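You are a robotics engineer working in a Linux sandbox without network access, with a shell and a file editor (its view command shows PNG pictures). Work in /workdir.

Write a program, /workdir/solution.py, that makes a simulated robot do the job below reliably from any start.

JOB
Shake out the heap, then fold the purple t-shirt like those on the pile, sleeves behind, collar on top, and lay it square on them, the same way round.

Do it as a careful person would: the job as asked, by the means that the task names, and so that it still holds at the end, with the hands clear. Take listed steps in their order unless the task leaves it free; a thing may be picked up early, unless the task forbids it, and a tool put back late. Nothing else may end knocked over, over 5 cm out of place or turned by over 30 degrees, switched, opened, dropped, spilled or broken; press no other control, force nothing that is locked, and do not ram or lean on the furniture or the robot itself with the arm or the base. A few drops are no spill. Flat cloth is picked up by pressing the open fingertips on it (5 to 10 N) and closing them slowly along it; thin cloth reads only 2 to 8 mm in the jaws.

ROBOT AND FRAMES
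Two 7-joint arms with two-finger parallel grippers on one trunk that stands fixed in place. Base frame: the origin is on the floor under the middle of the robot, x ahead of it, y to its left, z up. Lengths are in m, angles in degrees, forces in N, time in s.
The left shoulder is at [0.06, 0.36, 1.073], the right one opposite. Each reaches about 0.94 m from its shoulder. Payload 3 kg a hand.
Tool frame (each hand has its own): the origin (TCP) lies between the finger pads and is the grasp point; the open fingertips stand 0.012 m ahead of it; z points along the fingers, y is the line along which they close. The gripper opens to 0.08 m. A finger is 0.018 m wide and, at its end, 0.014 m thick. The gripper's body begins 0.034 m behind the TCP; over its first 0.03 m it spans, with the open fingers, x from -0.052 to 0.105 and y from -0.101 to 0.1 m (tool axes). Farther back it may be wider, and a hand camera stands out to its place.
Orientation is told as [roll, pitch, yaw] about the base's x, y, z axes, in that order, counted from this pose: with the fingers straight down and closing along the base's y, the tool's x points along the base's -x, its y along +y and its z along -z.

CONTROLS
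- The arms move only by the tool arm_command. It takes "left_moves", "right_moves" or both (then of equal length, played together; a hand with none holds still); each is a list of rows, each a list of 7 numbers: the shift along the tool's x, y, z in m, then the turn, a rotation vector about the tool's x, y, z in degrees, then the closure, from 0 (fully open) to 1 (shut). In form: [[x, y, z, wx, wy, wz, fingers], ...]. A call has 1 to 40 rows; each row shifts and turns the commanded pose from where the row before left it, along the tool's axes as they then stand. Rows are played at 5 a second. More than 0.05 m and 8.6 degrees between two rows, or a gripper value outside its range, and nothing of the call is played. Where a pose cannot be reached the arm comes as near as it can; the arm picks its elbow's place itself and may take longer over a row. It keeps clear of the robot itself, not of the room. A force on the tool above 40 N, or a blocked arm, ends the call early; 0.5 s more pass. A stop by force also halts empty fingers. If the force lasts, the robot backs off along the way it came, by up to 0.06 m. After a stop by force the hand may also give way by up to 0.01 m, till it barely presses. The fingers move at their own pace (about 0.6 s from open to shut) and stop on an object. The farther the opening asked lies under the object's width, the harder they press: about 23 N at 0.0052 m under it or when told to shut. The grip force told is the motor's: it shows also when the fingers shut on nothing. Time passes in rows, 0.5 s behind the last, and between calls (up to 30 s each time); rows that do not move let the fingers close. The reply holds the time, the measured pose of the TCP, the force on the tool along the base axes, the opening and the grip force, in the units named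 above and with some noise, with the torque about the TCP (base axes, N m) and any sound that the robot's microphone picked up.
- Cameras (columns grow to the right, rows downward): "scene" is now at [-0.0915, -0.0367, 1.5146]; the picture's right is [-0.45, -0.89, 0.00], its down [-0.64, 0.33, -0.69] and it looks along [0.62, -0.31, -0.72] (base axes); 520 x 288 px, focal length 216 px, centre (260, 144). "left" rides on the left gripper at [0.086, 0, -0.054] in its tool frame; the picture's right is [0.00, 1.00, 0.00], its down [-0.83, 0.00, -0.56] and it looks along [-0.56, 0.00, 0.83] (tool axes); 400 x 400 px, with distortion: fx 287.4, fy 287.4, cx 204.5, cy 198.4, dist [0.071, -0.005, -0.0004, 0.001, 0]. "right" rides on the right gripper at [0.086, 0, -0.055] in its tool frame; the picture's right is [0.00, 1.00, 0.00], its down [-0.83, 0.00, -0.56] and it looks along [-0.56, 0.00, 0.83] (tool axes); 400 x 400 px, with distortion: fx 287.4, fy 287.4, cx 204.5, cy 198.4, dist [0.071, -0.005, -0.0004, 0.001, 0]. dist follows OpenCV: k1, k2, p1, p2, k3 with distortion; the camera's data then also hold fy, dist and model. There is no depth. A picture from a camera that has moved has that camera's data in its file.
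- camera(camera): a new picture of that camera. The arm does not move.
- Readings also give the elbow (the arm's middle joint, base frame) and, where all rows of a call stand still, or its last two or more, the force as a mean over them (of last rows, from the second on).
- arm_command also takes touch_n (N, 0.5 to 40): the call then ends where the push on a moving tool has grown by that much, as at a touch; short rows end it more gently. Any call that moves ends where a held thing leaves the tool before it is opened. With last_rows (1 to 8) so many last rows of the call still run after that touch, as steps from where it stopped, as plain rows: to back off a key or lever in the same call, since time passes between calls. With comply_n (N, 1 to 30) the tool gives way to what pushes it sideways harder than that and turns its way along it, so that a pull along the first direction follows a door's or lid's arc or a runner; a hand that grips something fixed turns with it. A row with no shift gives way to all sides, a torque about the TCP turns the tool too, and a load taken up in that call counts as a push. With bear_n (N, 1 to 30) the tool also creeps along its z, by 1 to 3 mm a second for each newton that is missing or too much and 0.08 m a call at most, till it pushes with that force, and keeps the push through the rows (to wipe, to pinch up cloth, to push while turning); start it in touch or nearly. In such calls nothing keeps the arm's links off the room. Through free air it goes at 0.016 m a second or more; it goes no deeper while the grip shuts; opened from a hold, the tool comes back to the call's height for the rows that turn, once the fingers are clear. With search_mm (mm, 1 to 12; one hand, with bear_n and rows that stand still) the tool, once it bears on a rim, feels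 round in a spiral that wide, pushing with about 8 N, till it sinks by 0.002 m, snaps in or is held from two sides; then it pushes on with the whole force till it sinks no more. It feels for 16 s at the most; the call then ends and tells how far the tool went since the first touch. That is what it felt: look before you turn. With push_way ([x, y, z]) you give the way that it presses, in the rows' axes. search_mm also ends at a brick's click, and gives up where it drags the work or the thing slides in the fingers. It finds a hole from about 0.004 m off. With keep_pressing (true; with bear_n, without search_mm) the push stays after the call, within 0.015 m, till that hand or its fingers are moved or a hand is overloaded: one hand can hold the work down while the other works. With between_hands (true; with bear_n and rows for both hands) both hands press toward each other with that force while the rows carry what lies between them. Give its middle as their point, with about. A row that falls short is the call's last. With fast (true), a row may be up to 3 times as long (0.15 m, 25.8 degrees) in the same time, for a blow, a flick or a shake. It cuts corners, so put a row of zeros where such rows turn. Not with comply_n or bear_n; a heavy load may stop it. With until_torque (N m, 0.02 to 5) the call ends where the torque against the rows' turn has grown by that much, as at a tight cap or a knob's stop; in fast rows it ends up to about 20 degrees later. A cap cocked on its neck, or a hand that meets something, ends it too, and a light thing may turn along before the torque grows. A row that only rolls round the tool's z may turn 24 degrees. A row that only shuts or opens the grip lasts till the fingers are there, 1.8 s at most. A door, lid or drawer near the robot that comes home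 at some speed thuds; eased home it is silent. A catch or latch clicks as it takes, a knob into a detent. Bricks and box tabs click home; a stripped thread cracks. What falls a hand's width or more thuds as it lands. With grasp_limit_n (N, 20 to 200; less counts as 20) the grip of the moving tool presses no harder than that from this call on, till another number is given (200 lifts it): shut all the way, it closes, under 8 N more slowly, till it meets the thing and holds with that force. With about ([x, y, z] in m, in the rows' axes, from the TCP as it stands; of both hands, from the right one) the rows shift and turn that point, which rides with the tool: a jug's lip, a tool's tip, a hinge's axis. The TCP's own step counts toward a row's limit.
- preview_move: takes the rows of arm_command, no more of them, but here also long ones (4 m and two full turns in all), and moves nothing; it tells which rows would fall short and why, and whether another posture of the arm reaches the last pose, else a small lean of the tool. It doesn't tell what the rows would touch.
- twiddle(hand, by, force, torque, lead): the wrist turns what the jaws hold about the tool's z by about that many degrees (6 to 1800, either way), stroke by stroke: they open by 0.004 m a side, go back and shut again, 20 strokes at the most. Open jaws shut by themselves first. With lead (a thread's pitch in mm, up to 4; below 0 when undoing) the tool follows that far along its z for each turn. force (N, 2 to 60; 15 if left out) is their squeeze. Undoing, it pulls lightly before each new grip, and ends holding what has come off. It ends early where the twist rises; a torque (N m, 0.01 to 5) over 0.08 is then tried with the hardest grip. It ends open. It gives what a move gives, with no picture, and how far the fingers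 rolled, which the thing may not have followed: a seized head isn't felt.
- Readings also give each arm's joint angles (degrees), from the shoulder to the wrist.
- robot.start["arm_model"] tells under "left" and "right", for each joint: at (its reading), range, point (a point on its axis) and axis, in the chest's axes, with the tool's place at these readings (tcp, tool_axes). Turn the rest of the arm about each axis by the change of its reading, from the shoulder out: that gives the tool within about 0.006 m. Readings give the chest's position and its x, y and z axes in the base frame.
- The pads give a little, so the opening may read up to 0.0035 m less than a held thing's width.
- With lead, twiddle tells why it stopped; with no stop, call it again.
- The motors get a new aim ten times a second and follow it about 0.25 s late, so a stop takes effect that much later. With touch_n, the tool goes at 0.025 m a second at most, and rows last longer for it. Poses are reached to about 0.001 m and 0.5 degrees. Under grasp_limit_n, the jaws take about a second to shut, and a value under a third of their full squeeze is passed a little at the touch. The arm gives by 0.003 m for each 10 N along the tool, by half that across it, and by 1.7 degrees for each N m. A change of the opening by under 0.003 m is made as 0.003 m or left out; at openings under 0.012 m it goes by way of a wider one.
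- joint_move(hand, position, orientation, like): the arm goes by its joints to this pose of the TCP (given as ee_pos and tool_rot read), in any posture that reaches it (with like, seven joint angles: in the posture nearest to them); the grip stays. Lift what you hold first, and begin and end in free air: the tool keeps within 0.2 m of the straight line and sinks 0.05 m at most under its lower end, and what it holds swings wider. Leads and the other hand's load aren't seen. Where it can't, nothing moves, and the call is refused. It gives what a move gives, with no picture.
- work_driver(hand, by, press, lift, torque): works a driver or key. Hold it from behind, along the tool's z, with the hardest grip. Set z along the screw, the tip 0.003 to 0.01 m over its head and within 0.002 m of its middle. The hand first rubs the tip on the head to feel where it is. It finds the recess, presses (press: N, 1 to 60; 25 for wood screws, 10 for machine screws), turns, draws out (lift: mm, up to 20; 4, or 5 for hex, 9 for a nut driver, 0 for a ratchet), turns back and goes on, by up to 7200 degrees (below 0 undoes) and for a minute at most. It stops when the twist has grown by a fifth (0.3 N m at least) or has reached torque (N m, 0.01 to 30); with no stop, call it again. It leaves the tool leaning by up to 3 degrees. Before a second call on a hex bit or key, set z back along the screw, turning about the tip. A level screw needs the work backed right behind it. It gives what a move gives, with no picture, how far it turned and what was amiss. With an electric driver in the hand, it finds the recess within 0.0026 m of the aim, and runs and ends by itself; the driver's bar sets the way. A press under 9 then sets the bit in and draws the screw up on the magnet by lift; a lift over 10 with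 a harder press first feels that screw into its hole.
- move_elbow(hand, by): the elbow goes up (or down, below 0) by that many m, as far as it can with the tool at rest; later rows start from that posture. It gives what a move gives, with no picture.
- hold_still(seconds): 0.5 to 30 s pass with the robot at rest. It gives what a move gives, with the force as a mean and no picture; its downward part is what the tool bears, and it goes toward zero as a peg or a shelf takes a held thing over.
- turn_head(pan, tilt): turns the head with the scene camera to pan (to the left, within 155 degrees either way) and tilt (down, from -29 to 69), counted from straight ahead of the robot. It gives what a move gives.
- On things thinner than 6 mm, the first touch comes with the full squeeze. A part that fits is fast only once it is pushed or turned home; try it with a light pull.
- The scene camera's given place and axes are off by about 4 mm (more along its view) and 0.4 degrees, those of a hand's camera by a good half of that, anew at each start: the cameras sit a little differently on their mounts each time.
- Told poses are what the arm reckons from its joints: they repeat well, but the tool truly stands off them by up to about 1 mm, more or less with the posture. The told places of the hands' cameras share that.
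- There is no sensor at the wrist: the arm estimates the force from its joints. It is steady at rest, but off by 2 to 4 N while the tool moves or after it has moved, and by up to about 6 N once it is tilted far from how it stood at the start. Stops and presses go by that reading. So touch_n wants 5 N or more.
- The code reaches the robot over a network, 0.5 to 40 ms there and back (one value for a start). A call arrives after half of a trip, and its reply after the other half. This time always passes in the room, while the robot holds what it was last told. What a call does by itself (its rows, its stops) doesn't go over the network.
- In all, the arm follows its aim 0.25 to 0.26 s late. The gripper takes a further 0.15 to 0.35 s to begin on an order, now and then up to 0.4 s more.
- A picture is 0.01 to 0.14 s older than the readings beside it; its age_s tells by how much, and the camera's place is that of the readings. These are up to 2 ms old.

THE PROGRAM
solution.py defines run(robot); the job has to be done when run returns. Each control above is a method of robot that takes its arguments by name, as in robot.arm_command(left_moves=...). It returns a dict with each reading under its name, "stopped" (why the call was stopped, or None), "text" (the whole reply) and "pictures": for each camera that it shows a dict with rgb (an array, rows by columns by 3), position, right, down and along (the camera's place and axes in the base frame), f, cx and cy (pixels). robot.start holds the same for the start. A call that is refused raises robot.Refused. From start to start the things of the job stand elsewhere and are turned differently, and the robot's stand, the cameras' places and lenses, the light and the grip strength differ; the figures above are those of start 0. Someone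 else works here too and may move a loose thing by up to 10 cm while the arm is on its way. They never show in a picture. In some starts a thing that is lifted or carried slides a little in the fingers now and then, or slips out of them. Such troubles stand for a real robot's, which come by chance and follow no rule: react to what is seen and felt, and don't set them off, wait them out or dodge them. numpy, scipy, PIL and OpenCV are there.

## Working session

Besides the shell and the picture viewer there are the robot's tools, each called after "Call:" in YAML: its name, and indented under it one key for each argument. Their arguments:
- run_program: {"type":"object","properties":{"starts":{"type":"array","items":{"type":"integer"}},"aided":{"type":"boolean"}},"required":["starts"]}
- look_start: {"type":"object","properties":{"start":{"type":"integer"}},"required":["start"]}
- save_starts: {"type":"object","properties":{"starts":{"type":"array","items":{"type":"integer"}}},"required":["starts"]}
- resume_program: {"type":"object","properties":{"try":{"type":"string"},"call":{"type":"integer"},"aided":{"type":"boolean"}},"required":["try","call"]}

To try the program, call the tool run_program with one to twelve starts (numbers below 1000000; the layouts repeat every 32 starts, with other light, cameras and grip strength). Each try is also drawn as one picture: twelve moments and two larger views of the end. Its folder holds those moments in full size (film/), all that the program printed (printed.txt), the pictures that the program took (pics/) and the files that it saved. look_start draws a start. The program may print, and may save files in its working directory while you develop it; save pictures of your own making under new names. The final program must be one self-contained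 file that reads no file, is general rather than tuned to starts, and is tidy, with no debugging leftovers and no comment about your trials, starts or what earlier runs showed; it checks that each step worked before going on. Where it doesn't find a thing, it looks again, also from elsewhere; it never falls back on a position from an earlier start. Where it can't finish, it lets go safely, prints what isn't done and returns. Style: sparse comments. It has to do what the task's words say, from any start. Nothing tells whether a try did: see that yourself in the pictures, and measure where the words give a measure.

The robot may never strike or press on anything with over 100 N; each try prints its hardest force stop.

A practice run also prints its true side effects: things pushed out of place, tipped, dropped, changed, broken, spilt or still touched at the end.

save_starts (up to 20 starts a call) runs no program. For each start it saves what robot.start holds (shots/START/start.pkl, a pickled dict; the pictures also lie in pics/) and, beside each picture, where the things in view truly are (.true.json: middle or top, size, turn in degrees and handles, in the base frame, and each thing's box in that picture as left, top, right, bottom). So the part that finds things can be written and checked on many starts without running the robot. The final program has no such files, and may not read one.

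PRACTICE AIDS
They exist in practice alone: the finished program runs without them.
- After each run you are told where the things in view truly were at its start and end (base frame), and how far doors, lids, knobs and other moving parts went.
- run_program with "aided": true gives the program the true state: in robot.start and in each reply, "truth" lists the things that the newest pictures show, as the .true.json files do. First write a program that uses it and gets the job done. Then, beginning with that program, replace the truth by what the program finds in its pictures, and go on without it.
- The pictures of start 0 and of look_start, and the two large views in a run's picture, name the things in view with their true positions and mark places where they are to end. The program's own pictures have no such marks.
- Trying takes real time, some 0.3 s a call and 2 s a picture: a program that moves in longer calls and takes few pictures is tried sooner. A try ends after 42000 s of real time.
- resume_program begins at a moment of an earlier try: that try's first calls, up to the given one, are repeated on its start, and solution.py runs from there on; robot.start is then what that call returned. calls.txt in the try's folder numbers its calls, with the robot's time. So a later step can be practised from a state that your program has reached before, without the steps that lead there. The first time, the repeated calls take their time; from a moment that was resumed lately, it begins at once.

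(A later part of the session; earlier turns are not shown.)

```bash
cd /workdir && cat dev/job.py | sed -n 1,420p
```

```text
class Bench(Arms):
    """The arms at the table: looking at it, and taking hold of cloth."""

    def spot(self, depth, across, height):
        return at(self.table.place([depth, across]), self.top + height)

    def pose(self, hand, p, heading, tilt=0.0):
        R = lean(hand, p, aim(heading, tilt))
        return at(p, max(p[2], self.top + 0.015 - (PALM @ R[2]).min())), R

    def rest(self, hand):
        return self.spot(0.02, 0.3 - 0.38 * SIDE[hand], 0.3), aim(-50 * SIDE[hand]), 0.0

    def pair(self, depth, across, height, span, tilt=25):
        return {h: self.pose(h, self.spot(depth, across - SIDE[h] * span / 2, height), self.table.heading - 60 * SIDE[h], tilt)
                for h in HANDS}

    def view(self, *hands, height=0.004):
        """The table as these hands' cameras show it, each place taken from the nearest that sees it."""
        sheets = [from_above(self.look(h), self.top + height) for h in hands]
        sheet = sheets[0]
        places = sheet.place(np.moveaxis(np.indices(sheet.seen.shape), 0, -1))
        far = [np.linalg.norm(places - self.pos(h), axis=-1) + 9 * ~s.seen for h, s in zip(hands, sheets)]
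        sheet.rgb = np.choose(np.argmin(far, 0)[..., None], [s.rgb for s in sheets])
        sheet.seen = (np.min(far, 0) < 9) & (self.table.local(places)[..., 0] < 0.57)
        snap(sheet)  #D
        return sheet

    def overview(self, left=0.14, right=0.58, height=0.004):
        self.move(**{h: (self.spot(0.1, across, 0.45), aim(self.table.heading, -8), 0.0) for h, across in zip(HANDS, (left, right))})
        self.raise_elbows()
        return self.view(*HANDS, height=height)

    def survey(self):
        self.top = 0.745
        self.move(left=([0.45, 0.04, 1.2], aim(0, -15)), right=([0.58, -0.64, 1.2], aim(0, -15)))
        left = self.look("left")
        self.table = Frame(*find_table(left, self.top))
        self.move(left=(self.spot(0.08, 0.1, 0.04), aim(0)))
        self.path(dict(left=(self.spot(0.08, 0.1, -0.01),), speed=0.012, ease=0), touch_n=5)
        self.top = self.pos("left")[2] - TIP - 0.0007 + 0.0003 * self.force("left")[2]
        self.table = Frame(*find_table(left, self.top))
        self.hem_line = max(0.035, self.table.local([0.7, 0.12])[1])
        self.home, self.size = find_pile(self.look("right"), self.top + 0.036)
        self.pile = self.home
        self.note(self.robot.turn_head(pan=-12, tilt=28))
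        self.move(left=(self.pos("left") + UP * 0.12,))
        dbg("survey", self.top, self.table, self.home, self.size)  #D

    def stance(self, hand, point, heading, freedom=30, tilt=0):
        """The rotation for a pinch: closing across heading as nearly as reach allows, both fingertips level."""
        p = at(point, self.top + TIP)

        def cost(option):
            flip, turn, slant = option
            return (2000 * max(stretch(hand, p, aim(heading + flip + turn, slant)) - REACH, 0) + abs(turn) / 3
                    + abs(slant - tilt) / 4 + flip / 12 + 3 * max(abs(wrist_turn(hand, p, heading + flip + turn)) - 138, 0))

        flip, turn, slant = min(((f, t, s) for f in (0, 180) for t in range(-freedom, freedom + 1, 15)
                                 for s in range(-36, 19, 6)), key=cost)
        return aim(heading + flip + turn, slant)

    def pinch(self, goals, opening=0.055):
        """Presses the open fingertips down and closes them along the cloth; goals gives each hand its stance."""
        closure = 1 - opening / 0.08
        turned = {h: self.stance(h, *goal) for h, goal in goals.items()}
        low = {h: at(goals[h][0], self.top + 0.009 * abs(R[2, 0])) - TIP * R[:, 2] for h, R in turned.items()}
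        mark([g[0] for g in goals.values()])  #D
        self.path({h: (low[h] + UP * 0.07, R, closure) for h, R in turned.items()},
                  {h: (low[h] + UP * 0.006,) for h in goals} | {"speed": 0.12})
        try:
            self.grip(goals, [closure, closure, *np.arange(closure, 0.85, 0.09), 1, 1, 1], bear_n=6)
        except Trouble:
            self.path({h: (self.pos(h) + UP * 0.003,) for h in goals})
        self.squeeze(*goals)

    def squeeze(self, *hands):
        if min(self.state[h + "_grip_force"] for h in hands) < 14:
            self.grip(hands, [1] * 6)
        self.check(*hands)

    def check(self, *hands):
        for hand in hands:
            if self.width(hand) < 0.001:
                raise Trouble(f"the {hand} hand holds nothing")

    def release(self, *hands, rise=0.08):
        self.path({h: (self.pos(h) + UP * 0.002, None, 0.5) for h in hands},
                  {h: (self.pos(h) + UP * 0.01,) for h in hands} | {"rows": 3, "ease": 0},
                  {h: (self.pos(h) + UP * rise,) for h in hands} | {"speed": 0.2})


class PileWork(Bench):
    """The pile lies out of the left hand's reach, so it is slid to where it is needed and back."""

    def see_pile(self, near):
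        for height in (0.38, 0.52):
            heading = azimuth("right", near.origin)
            self.move(right=(at(near.origin - 0.33 * height * way(heading), self.top + height), aim(heading, -8), 0.0))
            found = find_pile(self.look("right"), self.top + 0.036)
            if found:
                self.pile = found[0]
                dbg("pile", near, *found)  #D
                return
        raise Trouble("the pile is not in view")

    def pusher(self, pile, direction, gap, height, tilt):
        reach = self.size[direction % 180 // 90] / 2 + 0.016 + gap
        R = aim(pile.heading + direction, tilt)
        return at(pile.origin - reach * way(pile.heading + direction), self.top + height) - TIP * R[:, 2], R, 0.0

    def push(self, arcs, tilt=0):
        """Pushes one side of the pile along the arcs with the open fingers; tells where it should then lie."""
        direction, low = arcs[0][0], 0.008 + 0.00016 * tilt
        course = [self.pile]
        for _, length, bend in arcs:
            count = int(length / 0.022) + 1
            course += [pushed(course[-1], [(direction, length * (i + 1) / count, bend)]) for i in range(count)]

        def leg(pile, gap, height, **pace):
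            return {"right": self.pusher(pile, direction, gap, height, tilt)} | pace

        self.path(leg(course[0], 0.025, 0.12), leg(course[0], 0.025, low, speed=0.14), leg(course[0], 0, low, speed=0.06, ease=0),
                  *[leg(pile, 0, low, speed=0.14, ease=0) for pile in course[1:]],
                  leg(course[-1], 0.025, low, speed=0.1), leg(course[-1], 0.03, 0.12))
        return course[-1]

    def drag(self, goal):
        """Draws the pile toward goal with the fingertips pressed on its top."""
        step = at(goal - self.pile.origin, 0) * 1.2
        p = at(self.pile.origin, self.top + 0.04 + TIP) + 0.04 * unit(step)
        R = self.stance("right", p, azimuth("right", p))
        self.path({"right": (p + UP * 0.05, R, 0.0)}, {"right": (p + UP * 0.004,), "speed": 0.1})
        self.path({"right": (p,), "rows": 4}, {"right": (p + step,), "speed": 0.08}, bear_n=6)
        self.move(right=(self.pos("right") + UP * 0.06,))
        return Frame(goal, self.pile.heading)

    def park_pile(self):
        """Makes room for the length of the shirt."""
        corners = self.pile.place(self.size / 2 * [[1, -1], [-1, -1]])
        lack = self.hem_line + 0.735 - self.table.local(corners)[:, 1].min()
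        if lack > 0.015:
            turn = np.clip(self.table.heading + 4 - self.pile.heading, -100 * lack, 100 * lack)
            length = lack - 0.002 * abs(turn)
            self.pile = self.push([(-90, length, turn / length)])
            self.see_pile(self.pile)  #D

    def fetch_pile(self, goal):
        def too_far(pile):
            return stretch("right", *self.pusher(pile, 90, 0.025, 0.008, 0)[:2]) - REACH - 0.012

        self.see_pile(self.pile)
        for _ in range(6):
            if np.linalg.norm(offset(self.pile, goal)) < 0.02:
                return
            arcs, miss = plan_pushes(self.pile, goal, (90, 90))
            dbg("plan", arcs, miss)  #D
            if np.linalg.norm(self.pile.origin - goal.origin) < 0.1 and miss > 0.012:
                arcs = min((plan_pushes(self.pile, goal, (d,)) for d in (0, 90, 180)), key=lambda plan: plan[1])[0]
            elif miss > 0.012 or too_far(self.pile) > 0:
                back = way((goal.heading + self.pile.heading) / 2 - 88)
                starts = [Frame(goal.origin + run * back, self.pile.heading) for run in np.arange(0.26, 0.1, -0.01)]
                self.see_pile(self.drag(min(starts, key=lambda pile: max(too_far(pile), -0.02)).origin))
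                continue
            self.see_pile(self.push(arcs))
        raise Trouble("the pile would not come within reach of both hands")

    def return_pile(self):
        arcs = min((plan_pushes(self.pile, self.home, (-90, -90, d)) for d in (0, 180)), key=lambda plan: plan[1])[0]
        dbg("return", arcs)  #D
        for stroke in (arcs[:2], arcs[2:]):
            if sum(arc[1] for arc in stroke) > 0.01:
                self.pile = self.push(stroke, tilt=25)
                self.move(right=(at(self.pile.origin - [0.1, 0], self.top + 0.42), aim(0, -15), 0.0))  #D
                self.view("right", height=0.05)  #D


class Opening(PileWork):
    """From the heap to a hold by one hem corner and the shoulder above it."""

    def pick_up(self):
        """Takes the heap by its top, or a shirt that lies flatter by a corner."""
        sheet = self.overview()
        mask = ndimage.binary_fill_holes(cloth(sheet))
        middle = sheet.place(np.unravel_index(np.argmax(ndimage.distance_transform_edt(mask)), mask.shape))[:2]
        if mask.sum() * CELL ** 2 < 0.08:
            self.path(dict(left=self.rest("left"), right=self.pose("right", at(middle, self.top + 0.16), 0) + (0.0,)),
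                      dict(right=(at(middle, self.top + 0.042),), speed=0.2))
            self.grip(["right"], [0.4, 1, 1, 1, 1, 1])
            if self.width("right") > 0.001:
                return
            sheet = self.overview()

        def merit(p, inward, sharp):
            depth, across = self.table.local(p).T
            handy = (np.linalg.norm(p - SHOULDER["right"][:2], axis=1) < 0.78) & (depth > 0.02) & (across > 0.1)
            clear = (abs(self.pile.local(p)) > self.size / 2 + 0.06).any(1)
            return np.linalg.norm(p - middle, axis=1) + 0.04 * sharp + handy + clear

        tip, inward = best_corner(sheet, merit)
        self.move(left=self.rest("left"))
        self.pinch({"right": (tip + 0.03 * inward, bearing(inward))}, opening=0.07)

    def shake(self):
        """Lifts the shirt in the right hand, shakes it and tells how far it hangs down."""
        top = self.spot(0.15, 0.27, 0.85)
        jolts = [dict(right=(top - UP * dip,), speed=0.6, ease=0) for dip in (0.11, 0, 0.11, 0)]
        self.path(dict(right=(at(self.pos("right"), max(self.pos("right")[2], self.top + 0.13)),), ease=0.2),
                  dict(right=self.pose("right", top, azimuth("right", top), 40), left=self.rest("left")), *jolts, dict(rows=2))
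        self.check("right")
        sheet = upright(self.look("scene"), top + [0, 0.1, 0], top - [0, 0.1, 0])
        length = top[2] - sheet.points(cloth(sheet))[:, 2].min()
        dbg("length", length)  #D
        return length

    def take_tail(self, hand, length):
        """Trails the lowest end of the hanging shirt on the table and pinches that."""
        toward = self.table.heading - 90
        start = self.table.place([0.15, 0.11 if hand == "left" else 0.16])
        end = start + min(length, 0.4) * way(toward)
        watch = {hand: (at(start + 0.05 * way(toward), self.top + 0.27), aim(toward if hand == "left" else 0, -8), 0.0)}
        trail = dict(right=self.pose("right", at(end, self.top + max(length - 0.19, 0.15)), azimuth("right", end), 20), speed=0.25)
        self.path(dict(right=self.pose("right", at(start, self.top + length + 0.05), azimuth("right", start), 30), speed=0.3),
                  watch | trail)
        if hand == "right":
            self.path(dict(right=(at(end, self.top + 0.2), aim(0))), dict(right=(at(end, self.top + 0.21), None, 0.0), rows=4), watch)
        tip, inward = best_corner(self.view(hand), lambda p, inward, sharp: 0.04 * sharp - p @ way(toward))
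        self.pinch({hand: (tip + 0.02 * inward, toward + np.clip(wrap(bearing(inward) - toward), -45, 45), 45)})

    def spread(self, span, widest):
        """Holds the shirt up, shakes it and draws it taut."""
        low = min(self.pos(h)[2] for h in HANDS)
        jolts = [self.pair(0.1, 0.32, height, span) | {"speed": 0.6, "ease": 0} for height in (0.64, 0.74)]
        self.path({h: (self.pos(h) + UP * 0.12,) for h in HANDS if self.pos(h)[2] < low + 0.05} | {"ease": 0.2},
                  self.pair(0.1, 0.32, 0.74, span), *jolts, {"rows": 2})
        self.raise_elbows()
        while True:
            self.check(*HANDS)
            mask = cloth(upright(self.look("scene"), self.pos("left"), self.pos("right")))
            sag = np.argmax(mask[:, 265:285].any(1)) * CELL
            pull = (self.force("left") - self.force("right"))[:2] @ self.table.axes[1] / 2
            dbg("spread", span, sag, pull)  #D
            if sag < 0.014 or pull > 3.0 or span > widest - 0.005:
                return Hang(mask, span)
            span = min(span + np.clip(0.7 * sag, 0.015, 0.04), widest)
            self.path(self.pair(0.1, 0.32, 0.74, span) | {"speed": 0.15, "rows": 3})

    def watch(self, hand, goal):
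        """Lets go with this hand and looks at a place with its camera."""
        self.release(hand, rise=0.04)
        heading = np.clip(azimuth(hand, goal), -35, 35)
        self.move(**{hand: self.pose(hand, at(goal - 0.05 * way(heading), self.top + 0.3), heading, -12) + (0.0,)})
        return self.view(hand)

    def take_corner(self, hand, hang, sideways):
        """Trails the shirt onto the table and moves one hand over to a corner that hangs free."""
        span, (along, depth) = hang.span, hang.corner(sideways)
        expected = unit([1, -sideways]) @ self.table.axes
        across = np.clip(0.3 - 0.08 * SIDE[hand] - along, max(span / 2 - 0.08, 0.2), span / 2 + 0.1)
        self.path(self.pair(-0.03, max(across, 0.28), depth + 0.1, span),
                  self.pair(-0.03, max(across, 0.28), depth - 0.03, span) | {"speed": 0.25},
                  self.pair(0.33, across, max(depth - 0.2, 0.15), span, 10) | {"speed": 0.25})
        goal = self.table.place([0.06, across + along])
        tip, inward = best_corner(self.watch(hand, goal), lambda p, inward, sharp:
                                  0.06 * sharp + 0.06 * inward @ expected - np.linalg.norm(p - goal, axis=1) / 2 - 0.4 * p[:, 0])
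        point = tip + 0.02 * inward
        point += self.table.axes[0] * max(0.015 - self.table.local(point)[0], 0)
        self.pinch({hand: (point, np.clip(bearing(inward), -45, 45), 45)})
        span = np.hypot(depth, along - SIDE[hand] * span / 2) - 0.025
        return self.spread(span - 0.01, min(span + 0.08, 0.8))

    def take_shoulder(self, hang):
        """Lays the shirt toward the robot, so that its far layer is on top, and takes the shoulder of that layer."""
        span, depth, across = hang.span, hang.corner()[1], hang.span / 2 - 0.04
        self.path(self.pair(0.33, across, depth + 0.05, span) | {"speed": 0.3},
                  self.pair(0.0, across, 0.17, span, 0) | {"speed": 0.22})
        goal = self.table.place([0.27, 0.43])
        tip, inward = best_corner(self.watch("right", goal), lambda p, inward, sharp:
                                  -abs(self.table.local(p) - [0.33, 0.43]) @ [0.2, 1] - 0.05 * (inward[:, 0] > 0))
        self.pinch({"right": (tip + 0.02 * inward, 115, 15)}, opening=0.05)
        return self.spread(0.6, 0.67)

    def hang_by_tails(self, fewest):
        """Shakes the shirt and takes its lowest end until it hangs at full length; the left hand takes the last one."""
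        if not 0.001 < self.width("right") < 0.025:
            self.pick_up()
            fewest = 0
        length = self.shake()
        for count in range(3):
            if length > 0.745 and count >= fewest:
                break
            self.take_tail("right", length)
            length = self.shake()
        self.take_tail("left", length)
        return self.spread(min(self.span() + 0.04, 0.75), 0.8)

    def open_out(self):
        hang = self.hang_by_tails(1)
        for _ in range(7):
            hold = hang.hold()
            dbg("hold", hold)  #D
            if hold == "hem and shoulder":
                return
            if hold == "tangle":
                break
            if hold == "hem and far cuff":
                hang = self.take_shoulder(hang)
            elif hold == "cuff and far hem":
                hang = self.take_corner("right", hang, 0.2)
            else:
                hang = self.take_corner("left", hang, -0.8 if hold == "cuffs" else 0.0)
        raise Trouble("the shirt did not open out")


class Job(Opening):
    def lay_out(self, hem):
        """Draws the shirt over the table's front edge until it lies flat; the left hand holds it hem from its middle."""
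        depth = next(d for d in np.arange(0.37, 0.2, -0.005)
                     if np.linalg.norm(self.table.place([d, self.hem_line]) - SHOULDER["left"][:2]) < 0.845)
        shirt = Frame(self.table.place([depth - FOLD, self.hem_line + 0.005]), self.table.heading + 5)
        held = {"left": (hem, 0.015), "right": (FOLD, 0.01 + np.sqrt(self.span() ** 2 - (hem - FOLD) ** 2))}

        def leg(back, height, farthest, **pace):
            return {h: self.pose(h, at(shirt.place([min(u - back, farthest), v]), self.top + height), shirt.heading - 75 * SIDE[h])
                    for h, (u, v) in held.items()} | pace

        self.path(leg(0, 0.58, -0.28, speed=0.3), leg(0, 0.24, -0.28, speed=0.3),
                  leg(0.07, 0.14, FOLD + 0.015, speed=0.2, ease=0.3), leg(0, 0.025, FOLD, speed=0.15))
        self.check(*HANDS)
        self.release(*HANDS)
        return Frame(shirt.place([0.02, 0]), shirt.heading)

    def inspect(self, guess):
        """Looks at the laid shirt: its frame, its inner points in that, whether the print shows, and how far it is off flat."""
        sheet = self.overview()
        mask = ndimage.binary_fill_holes(cloth(sheet))
        body = RIM[(RIM[:, 0] < 0.1) & (RIM[:, 0] > -0.28)]
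        shirt, misses = fit_pattern(sheet, mask, guess, body)
        outline = shirt.local(sheet.outline(mask))
        crease = np.array([outline[abs(outline[:, 1] - v) < 0.02, 0].max(initial=0) for v in np.arange(0.1, 0.65, 0.1)])
        printed = (abs(shirt.local(sheet.points(sheet.seen & ~purple(sheet.rgb))) - [-0.02, 0.43]) < [0.1, 0.11]).all(1).sum()
        dbg("flat", guess, shirt, np.percentile(abs(misses), [50, 90, 100]), crease, printed)  #D
        mark(shirt.place(RIM), 1)  #D
        error = max(np.percentile(abs(misses), 90), np.abs(crease - FOLD).max() - 0.005)
        return shirt, shirt.local(sheet.points(ndimage.distance_transform_edt(mask) * CELL > 0.016)), printed > 60, error

    def turn_over(self, shirt, inner):
        """Lifts the shirt by the near fold line and lays it on its other face, which folds that side in."""
        line = inner[abs(inner[:, 0] + FOLD) < 0.004, 1]
        if len(line) == 0 or np.ptp(line) < 0.5:
            raise Trouble("the shirt lies crumpled")
        self.pinch({"left": (shirt.place([-FOLD, line.min()]), shirt.heading - 90, 0),
                    "right": (shirt.place([-FOLD, line.max() - 0.004]), shirt.heading + 90, 0, -6)}, opening=0.045)
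        self.spread(self.span() - 0.005, 0.66)
        return self.lay_out(FOLD)

    def fold_side(self, shirt, inner):
        """Draws the shirt nearer by its near side and folds that in, with its sleeve."""
        on_table = inner[(self.table.local(shirt.place(inner)) > [0.022, 0.02]).all(1) & (inner[:, 0] > -0.31)]
        held = {h: on_table[np.argmin((on_table - corner) @ unit(inward) + 0.3 * np.linalg.norm(on_table - corner, axis=1))]
                for h, corner, inward in (("left", HEM * [-1, 1], [1, 1]), ("right", CUFF * [-1, 1], [1, -0.2]))}
        line = np.median([inner[abs(inner[:, 1] - v) < 0.02, 0].max() for v in np.arange(0.3, 0.6, 0.05)]) + 0.016 - 2 * FOLD
        dbg("side", held, line)  #D
        self.pinch({h: (shirt.place(held[h]), shirt.heading - 80 * SIDE[h], 0) for h in HANDS}, opening=0.04)
        shirt = Frame(self.table.place([0.005 - line, self.table.local(shirt.origin)[1]]), self.table.heading + 3)

        def leg(outward, upward, height, short=0.0, **pace):
            roll = Rot.from_rotvec([0, 15, 0], degrees=True).as_matrix()
            return {h: (at(shirt.place([line + outward * (u - line) - short, v]), self.top + height + upward * abs(u - line)),
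                        roll @ aim(shirt.heading - 80 * SIDE[h])) for h, (u, v) in held.items()} | pace

        self.path({h: (self.pos(h) + UP * 0.02,) for h in HANDS} | {"speed": 0.1}, leg(1, 0, 0.035, -0.01, speed=0.12),
                  leg(0.6, 0.6, 0.02, speed=0.2, ease=0.2), leg(0, 0.88, 0.005, 0.01, speed=0.2, ease=0),
                  leg(-0.6, 0.5, 0.015, 0.025, speed=0.15, ease=0), leg(-1, 0, 0.03, 0.03, speed=0.12, ease=0.3))
        self.check(*HANDS)
        self.release(*HANDS)
        return Frame(shirt.place([line + FOLD, 0]), shirt.heading)

    def end_corners(self, sheet, shirt, end):
        """Points just inside the near and the far corner at the hem's end (-1) or the collar's (1)."""
        inner = shirt.local(sheet.points(ndimage.distance_transform_edt(ndimage.binary_fill_holes(cloth(sheet))) * CELL > 0.02))
        return {h: inner[np.argmax(inner @ [-SIDE[h], end])] for h in HANDS}

    def fold_across(self, shirt):
        """Draws the strip to the left by its hem and lays the hem on the shoulders."""
        sheet = self.overview(height=0.008)
        hem = self.end_corners(sheet, shirt, -1)
        length = shirt.local(sheet.outline(cloth(sheet)))[:, 1].max() - 0.055 - np.mean([hem[h][1] for h in HANDS])
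        dbg("strip", hem, self.end_corners(sheet, shirt, 1), length)  #D
        self.pinch({h: (shirt.place(hem[h]), shirt.heading - 30 * SIDE[h], 0, 6) for h in HANDS}, opening=0.05)
        end = shirt.local(self.table.place([0.16, self.hem_line + 0.27]))[1]

        def leg(back, height, **pace):
            return {h: self.pose(h, at(shirt.place([hem[h][0], end - back * length]), self.top + 0.035 + height * length),
                                 shirt.heading - 30 * SIDE[h], 6)
                    for h in HANDS} | pace

        self.path({h: (self.pos(h) + UP * 0.06,) for h in HANDS} | {"speed": 0.12, "ease": 0.2}, leg(0.56, 0.58, speed=0.18))
        self.check(*HANDS)
        self.look("scene")  #D
        self.path(leg(0.5, 0.44, speed=0.2, ease=0.2), leg(0.22, 0.24, speed=0.2, ease=0), leg(0, 0, speed=0.15, ease=0.3))
        self.look("scene")  #D
        self.release(*HANDS)

    def lay_legs(self, pile, span, length):
        """Hand places that lay the hanging packet on the pile, collar first."""
        return [{h: at(pile.place([ahead + 0.02 - length / 2, -SIDE[h] * span / 2]), self.top + 0.065 + height) for h in HANDS}
                for ahead, height in ((length - 0.02, length - 0.02), (0.42 * length, 0.47 * length), (0, 0))]

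    def handy_place(self, packet):
        """Where the pile is in reach of both hands, safely on the table and clear of the packet."""
        def cost(pile):
            first, _, last = [leg["left"] for leg in self.lay_legs(pile, 0.24, 0.35)]
            reach = max(np.linalg.norm(first - SHOULDER["left"]), np.linalg.norm(last - SHOULDER["left"]) + 0.02, 0.88)
            return reach + 0.01 * max(-67 - azimuth("left", last), 0) - 0.2 * self.table.local(pile.origin)[0]

        options = []
        for heading in range(5, 40, 3):
```

```bash
cd /workdir && sed -n 420,500p dev/job.py; cat dev/vis.py dev/shirt.py dev/pile.py dev/dbg.py dev/x2.py; cat build.sh ed.py
```

```text
        for heading in range(5, 40, 3):
            for depth in np.arange(0.09, 0.2, 0.01):
                places = (Frame(self.table.place([depth, across]), heading) for across in np.arange(0.45, 1.2, 0.005))
                options.append(next(p for p in places if (abs(p.local(packet)) > self.size / 2 + 0.008).any(1).all()))
        dbg("handy", min(map(cost, options)), min(options, key=cost))  #D
        return min(options, key=cost)

    def stack(self, shirt):
        sheet = self.overview(0.12, 0.5, 0.012)
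        outline = sheet.outline(cloth(sheet))
        corners = self.end_corners(sheet, shirt, -1)
        span = np.linalg.norm(corners["left"] - corners["right"])
        length = shirt.local(outline)[:, 1].max() + 0.02 - np.mean([corners[h][1] for h in HANDS])
        dbg("packet", corners, self.end_corners(sheet, shirt, 1), length)  #D
        self.move(left=self.rest("left"))
        self.fetch_pile(self.handy_place(outline[::5]))
        self.overview(0.12, 0.5, 0.012)  #D
        self.pinch({h: (shirt.place(corners[h]), shirt.heading - 30 * SIDE[h], 0, 6) for h in HANDS}, opening=0.05)
        lifted = {h: self.pose(h, at(shirt.place(corners[h] + [0, 0.2]), self.top + length + 0.09), shirt.heading - 30 * SIDE[h]) for h in HANDS}
        legs = [{h: self.pose(h, leg[h], self.pile.heading - 75 - 15 * SIDE[h]) for h in HANDS} for leg in self.lay_legs(self.pile, span, length)]
        self.path({h: (self.pos(h) + UP * 0.05,) for h in HANDS} | {"speed": 0.12, "ease": 0.2}, lifted | {"speed": 0.2},
                  legs[0] | {"speed": 0.15})
        self.check(*HANDS)
        self.look("scene")  #D
        self.path(legs[1] | {"speed": 0.15, "ease": 0.2}, legs[2] | {"speed": 0.12, "ease": 0.3})
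        self.look("scene")  #D
        self.release(*HANDS)
        self.move(left=self.rest("left"), right=(at(self.pile.origin - [0.05, 0], self.top + 0.42), aim(0, -18), 0.0))
        self.view("right", height=0.05)

    def make_strip(self):
        """Ends with the shirt face down, both sides and sleeves folded onto its back."""
        self.open_out()
        shirt, inner, printed, error = self.inspect(self.lay_out(HEM[0] - 0.015))
        for count in range(4):
            shirt, inner, printed, error = self.inspect(self.turn_over(shirt, inner))
            if not printed and error < 0.025:
                return self.fold_side(shirt, inner)
            if error > 0.08:
                break
        raise Trouble("the shirt would not lie flat")


def run(robot):
    job = Job(robot)
    job.survey()
    try:
        job.park_pile()
        for attempt in range(3):
            try:
                shirt = job.make_strip()
                break
            except Trouble as trouble:
                print("again:", trouble)
                if job.state["time"] > 130: raise
                job.release("left", rise=0.02)
        job.fold_across(shirt)
        job.stack(shirt)
        job.return_pile()
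    except Trouble as trouble:
        print("not done:", trouble)
        job.look("scene")


class Sheet:
    """A picture redrawn on a plane: cell (row, column) lies at origin + (row * rows + column * columns) * CELL."""

    def __init__(self, pic, origin, rows, columns, size):
        self.origin, self.axes = np.asarray(origin, float), np.array([rows, columns], float)
        cells = np.moveaxis(np.indices([int(s / CELL) for s in size]), 0, -1)
        self.uv = project(pic, self.place(cells)).astype(np.float32)
        self.rgb = self.draw(pic["rgb"])
        self.seen = self.draw(clear_view(pic).astype(np.uint8) * 255) > 250

    def draw(self, image):
        return cv2.remap(image, self.uv[..., 0], self.uv[..., 1], cv2.INTER_LINEAR)

    def place(self, cells):
        return self.origin + np.asarray(cells) * CELL @ self.axes

    def cell(self, points):
        points = np.asarray(points, float)
        n = points.shape[-1]
        return (points - self.origin[:n]) @ self.axes[:, :n].T / CELL

    def points(self, mask):
        return self.place(np.argwhere(mask))

    def outline(self, mask):
        contours = cv2.findContours(mask.astype(np.uint8), cv2.RETR_EXTERNAL, cv2.CHAIN_APPROX_NONE)[0]
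        return self.place(max(contours, key=len)[:, 0, ::-1])

    def sample(self, image, points):
        return ndimage.map_coordinates(image.astype(np.float32), np.moveaxis(self.cell(points), -1, 0), order=1, mode="nearest")


def clear_view(pic):
    seen = np.ones(pic["rgb"].shape[:2], np.uint8)
    seen[:3], seen[-3:], seen[:, :3], seen[:, -3:] = 0, 0, 0, 0
    for corners in pic.get("fingers", ()):
        cv2.fillConvexPoly(seen, cv2.convexHull(project(pic, corners).astype(np.int32)), 0)
    return seen > 0


def finger_corners(p, R, width):
    shape = np.array([(x, y, z) for x in (-0.012, 0.012) for z, ys in ((0.015, (-0.003, 0.017)), (-0.036, (0.003, 0.04)))
                      for y in ys]) + [0, width / 2, 0]
    return [p + (shape * [1, s, 1]) @ R.T for s in (1, -1)]


def from_above(pic, z):
    return Sheet(pic, [1.15, 0.45, z], [-1, 0, 0], [0, -1, 0], (0.9, 1.6))


def fit_box(points):
    """Middle, heading of the long side (away from the robot) and (length, width) of the tightest rectangle."""
    middle, size, angle = cv2.minAreaRect((np.asarray(points)[:, :2] * 1000).astype(np.float32))
    if size[0] < size[1]:
        size, angle = size[::-1], angle + 90
    return np.array(middle) / 1000, (angle + 90) % 180 - 90, np.array(size) / 1000


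def find_table(pic, z):
    """Front left corner of the table and the heading of its left edge."""
    sheet = from_above(pic, z)
    tone = cv2.GaussianBlur(np.log(sheet.rgb.astype(np.float32) + 20), (0, 0), 1.5)
    step = np.hypot(*np.gradient(tone, axis=(0, 1))).max(-1)
    plain = ndimage.binary_erosion(sheet.seen & (step < 0.036), iterations=8)
    labels, count = ndimage.label(plain)
    ahead = sheet.place(np.moveaxis(np.indices(plain.shape), 0, -1))
    inner = labels[plain & (ahead[..., 0] > 0.52) & (ahead[..., 1] < 0.1) & ~purple(sheet.rgb)]
    if len(inner) < 1000:
        return None
    top = labels == np.argmax(np.bincount(inner))
    border = top & ~ndimage.binary_erosion(top) & ndimage.binary_erosion(sheet.seen, iterations=14)
    normals = np.stack(np.gradient(ndimage.gaussian_filter(top.astype(np.float32), 3)), -1)[border]
    rim = sheet.points(border)[:, :2]
    best = None
    for heading in np.arange(-15, 15.1, 0.25):
        votes, corner = [], np.zeros(2)
        for outward in (way(heading + 180), way(heading + 90)):
            facing = normals @ outward > 0.9 * np.linalg.norm(normals, axis=1)
            counts, edges = np.histogram(rim[facing] @ outward, np.arange(-1, 1, CELL))
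            counts = ndimage.gaussian_filter1d(counts.astype(float), 1.0)
            votes.append(counts.max())
            corner += outward * (edges[np.argmax(counts)] + 11 * CELL)
        if best is None or sum(votes) > sum(best[0]):
            best = votes, corner, heading
    return best[1:] if min(best[0]) > 10 else None


def find_pile(pic, z):
    """Middle, heading and (length, width) of the pile's top shirt."""
    sheet = from_above(pic, z)
    r, g, b = np.moveaxis(np.log(cv2.GaussianBlur(sheet.rgb, (0, 0), 1.0).astype(np.float32) + 8), -1, 0)
    yellow = g - b
    wood = np.percentile(yellow[sheet.seen & ~purple(sheet.rgb)], 35)
    mask = sheet.seen & (yellow > wood + 0.36) & (r - g < 0.5 * yellow) & (r > g - 0.1) & (g > np.median(g[sheet.seen]) - 0.4)
    mask = largest(ndimage.binary_opening(ndimage.binary_fill_holes(mask), iterations=3))
    if mask.sum() * CELL ** 2 < 0.04:
        return None
    middle, heading, size = fit_box(sheet.outline(mask))
    return Frame(middle, heading), size


# The flat shirt, as (across from its middle line, up from its hem).
HEM, CUFF, NECK = np.array([0.233, 0.0]), np.array([0.345, 0.522]), np.array([0.074, 0.672])
HALF = np.array([HEM, (0.233, 0.395), (0.275, 0.378), CUFF, (0.088, 0.654), NECK, (0.04, 0.652)])
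PATTERN = np.vstack([HALF, HALF[::-1] * [-1, 1]])
RIM = np.vstack([np.linspace(p, q, int(np.linalg.norm(q - p) / 0.02), endpoint=False)
                 for p, q in zip(PATTERN, np.roll(PATTERN, -1, 0))])
FOLD = 0.138


def upright(pic, a, b):
    """The picture on the upright plane through a and b; columns run from a toward b."""
    along = unit(at(b - a, 0))
    return Sheet(pic, (a + b) / 2 - 0.55 * along, -UP, along, (0.9, 1.1))


def cloth(sheet):
    mask = largest(ndimage.binary_opening(purple(sheet.rgb) & sheet.seen, iterations=2))
    if mask.sum() * CELL ** 2 < 0.003:
        raise Trouble("the shirt is not in view")
    return mask


def best_corner(sheet, merit):
    """The point of the shirt's outline, and the way inward there, that merit(points, inward, sharpness) likes best."""
    mask = ndimage.binary_fill_holes(cloth(sheet))
    points = sheet.outline(mask)[:, :2]
    points = points[sheet.sample(ndimage.binary_erosion(sheet.seen, iterations=6), points) > 0.5]
    if not len(points):
        raise Trouble("no edge of the shirt is in view")
    soft = cv2.GaussianBlur(mask.astype(np.float32), (0, 0), 0.016 / CELL)
    inward = np.stack([sheet.sample(g, points) for g in np.gradient(soft)], -1) @ sheet.axes[:, :2]
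    inward /= np.linalg.norm(inward, axis=1, keepdims=True) + 1e-9
    best = np.argmax(merit(points, inward, 2 - 4 * sheet.sample(soft, points)))
    return points[best], inward[best]


class Hang:
    """The outline of a shirt that hangs taut between the hands, as (right of their middle, below them)."""

    def __init__(self, mask, span):
        self.points, self.span = np.argwhere(ndimage.binary_fill_holes(mask))[:, ::-1] * CELL - [0.55, 0], span

    def corner(self, sideways=0.0):
        return self.points[np.argmax(self.points @ [sideways, 1])]

    def depth(self, from_left):
        return self.points[abs(self.points[:, 0] + self.span / 2 - from_left) < 0.005, 1].max(initial=0)

    def hold(self):
        """What the left and the right hand have hold of."""
        along, depth = self.corner()
        area = len(self.points) * CELL ** 2
        foot = np.ptp(self.points[self.points[:, 1] > depth - 0.08, 0])
        left, right = self.depth(0.12), self.depth(self.span - 0.12)
        dbg("hang", self.span, along, depth, area, foot, self.depth(0.05), left, right)  #D
        if 0.495 < depth < 0.58 and foot > 0.33 and area > 0.19:
            return "cuffs"
        if self.span > 0.67 and 0.345 < depth < 0.49 and area > 0.14:
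            if left < 0.2:
                return "hem and far cuff"
            if right < 0.19:
                return "cuff and far hem"
        if 0.5 < self.span < 0.68 and depth > 0.44 and along > -0.02 and foot < 0.27 and area > 0.18:
            return "hem and shoulder" if depth < 0.58 and self.depth(0.06) > 0.33 else "pleated side"
        return "tangle"


def fit_pattern(sheet, mask, guess, rim):
    """The frame near guess that puts these pattern points on the outline, and each one's distance outside it."""
    outside = (ndimage.distance_transform_edt(~mask) - ndimage.distance_transform_edt(mask)) * CELL

    def frame(v):
        return Frame(guess.origin + v[:2], guess.heading + 100 * v[2])

    def misses(v):
        return sheet.sample(outside, frame(v).place(rim))

    fits = [optimize.least_squares(misses, [x, y, 0], bounds=(-0.14, 0.14), loss="cauchy", f_scale=0.005, max_nfev=30)
            for x in (-0.02, 0.02) for y in (-0.03, 0.02, 0.07)]
    best = min(fits, key=lambda fit: fit.cost)
    return frame(best.x), best.fun


def pushed(pile, arcs):
    """Where the pile lies after these pushes, each (direction from its heading, length, degrees of turn a metre)."""
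    for direction, length, bend in arcs:
        turn = length * bend
        pile = Frame(pile.origin + length * np.sinc(turn / 360) * way(pile.heading + direction + turn / 2), pile.heading + turn)
    return pile


def offset(pile, goal):
    return at(pile.origin - goal.origin, 0.003 * wrap(pile.heading - goal.heading))


def plan_pushes(pile, goal, directions):
    """The arcs in these directions that bring the pile nearest to goal, and how near that is."""
    def arcs(v):
        return [(direction, length, 1000 * bend) for direction, (length, bend) in zip(directions, v.reshape(-1, 2))]

    n = len(directions)
    fit = optimize.least_squares(lambda v: np.r_[offset(pushed(pile, arcs(v)), goal), 0.02 * v], [0.05, 0.0] * n,
                                 bounds=([0, -0.16] * n, [0.4, 0.16] * n))
    return arcs(fit.x), np.linalg.norm(fit.fun)


import sys, time
LOG = open("trace.txt", "w")
def _f(x):
    if isinstance(x, Frame): return "Frame(%s,%.1f)" % (_f(x.origin), x.heading)
    if isinstance(x, dict): return "{" + ",".join("%s:%s" % (k, _f(v)) for k, v in x.items()) + "}"
    if isinstance(x, (list, tuple, np.ndarray)): return "[" + ",".join(map(_f, x)) + "]"
    return "%.4g" % round(x, 4) if isinstance(x, (float, np.floating)) else str(x)
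def dbg(*a):
    print("#", *map(_f, a), file=LOG, flush=True)
LAST = []
def snap(sheet):
    im = sheet.rgb[..., ::-1].copy(); im[~sheet.seen] //= 3
    LAST[:] = [sheet, im, "v%03d.jpg" % CALLS[0]]
    cv2.imwrite(LAST[2], im, [cv2.IMWRITE_JPEG_QUALITY, 95])
def mark(points, r=4):
    if not LAST: return
    for c in LAST[0].cell(np.array(points)[:, :2]): cv2.circle(LAST[1], (int(c[1]), int(c[0])), r, (0, 255, 0) if r > 1 else (0, 0, 255), 1)
    cv2.imwrite(LAST[2], LAST[1], [cv2.IMWRITE_JPEG_QUALITY, 95])
_note = Arms.note
CALLS = [0]
def _noted(self, reply):
    _note(self, reply); CALLS[0] += 1
    f, names = sys._getframe(1), []
    while f and f.f_code.co_name != "run":
        if f.f_code.co_name not in ("play", "path", "move", "<listcomp>"): names.append(f.f_code.co_name)
        f = f.f_back
    s = self.state
    if reply.get("pictures") and names[0] == "look":
        print("%d %.1f %s %s" % (CALLS[0], s["time"], "<".join(names[:3]), list(reply["pictures"])), file=LOG)
        for x in reply.get("truth", []):
            if "purple" in x["name"]: print("    T", _f(x.get("own_corners")), _f(x.get("neck")), x.get("lies_open"), file=LOG)
            if "folded" in x["name"] and set(names) & {"see_pile", "stack", "return_pile"}: print("    P", x["name"][7], x["centre"], x["yaw"] + 90, file=LOG)
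    else:
        print("%d %.1f %s" % (CALLS[0], s["time"], "<".join(names[:3])), reply.get("stopped") or "", file=LOG)
        for h in HANDS:
            print("    " + h[0], _f(s[h + "_ee_pos"]), _f(np.round(s[h + "_tool_rot"])), "F", _f(s[h + "_contact_force"]), "w", s[h + "_width"], s[h + "_grip_force"], "e", _f(np.round(s[h + "_elbow"], 2)), "q", _f(np.round(s[h + "_joint angles"])), file=LOG)
        for l in s["text"].split("\n"):
            if l and not l.startswith(("left_", "right_", "chest", "head", "time", "taken", "left joints allow", "right joints allow", "stopped")): print("    !", l, file=LOG)
    LOG.flush()
    return reply
Arms.note = _noted


def run(robot):
    job = Job(robot)
    job.survey()
    job.park_pile()
    job.pick_up()
    job.path(dict(right=(job.pos("right") + UP * 0.5,)), dict(right=job.pose("right", job.spot(0.47, 0.35, 0.45), 10, 50)),
             dict(right=job.pose("right", job.spot(0.49, 0.35, 0.2), 10, 50), speed=0.2))
    job.release("right")
    shape = []
    def view(*hands, height=0.004):
        sheet = Bench.view(job, *hands, height=height)
        if shape:
            sheet.rgb[:] = (220, 190, 140); sheet.seen[:] = True
            cv2.fillPoly(sheet.rgb, [sheet.cell(shape[0])[:, ::-1].astype(np.int32)], (130, 100, 190))
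        return sheet
    job.view = view
    job.check = lambda *h: None
    play = job.play
    def soft(*a, **k):
        t = time.time()
        try: return play(*a, **k)
        except Trouble as e: print(CALLS[0], e)
        finally: dbg("real", time.time() - t)
    job.play = soft
    job.move(**job.pair(0.1, 0.32, 0.74, 0.61))
    job.move(**job.pair(-0.03, 0.3, 0.5, 0.61))
    job.move(**job.pair(0.1, 0.32, 0.74, 0.61))
    job.raise_elbows()
    shirt = Frame(job.table.place([0.143, job.hem_line]), job.table.heading + 3)
    shape[:] = [shirt.place([[-0.138, 0], [0.138, 0], [0.138, 0.67], [-0.138, 0.67]])]
    job.fold_across(shirt)
    shape[:] = [shirt.place([[-0.138, -0.02], [0.138, -0.02], [0.138, 0.31], [0.07, 0.34], [-0.07, 0.34], [-0.138, 0.31]])]
    job.stack(shirt)
    job.return_pile()
#!/bin/bash
cd /workdir
if [ "$1" = final ]; then cat dev/base.py dev/vis.py dev/shirt.py dev/pile.py dev/job.py | grep -v '#D$' > solution.py
else cat dev/base.py dev/vis.py dev/shirt.py dev/pile.py dev/job.py dev/dbg.py $1 > solution.py; fi
python3 -m py_compile solution.py
def swap(file, start, end, text):
    s=open(file).read(); a=s.index(start); b=s.index(end,a+1) if end else len(s)
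    open(file,'w').write(s[:a]+text+s[b:])
def sub(file, old, new):
    s=open(file).read(); assert s.count(old)>=1,(old,s.count(old)); open(file,'w').write(s.replace(old,new))
J,B,V,S='dev/job.py','dev/base.py','dev/vis.py','dev/shirt.py'
```

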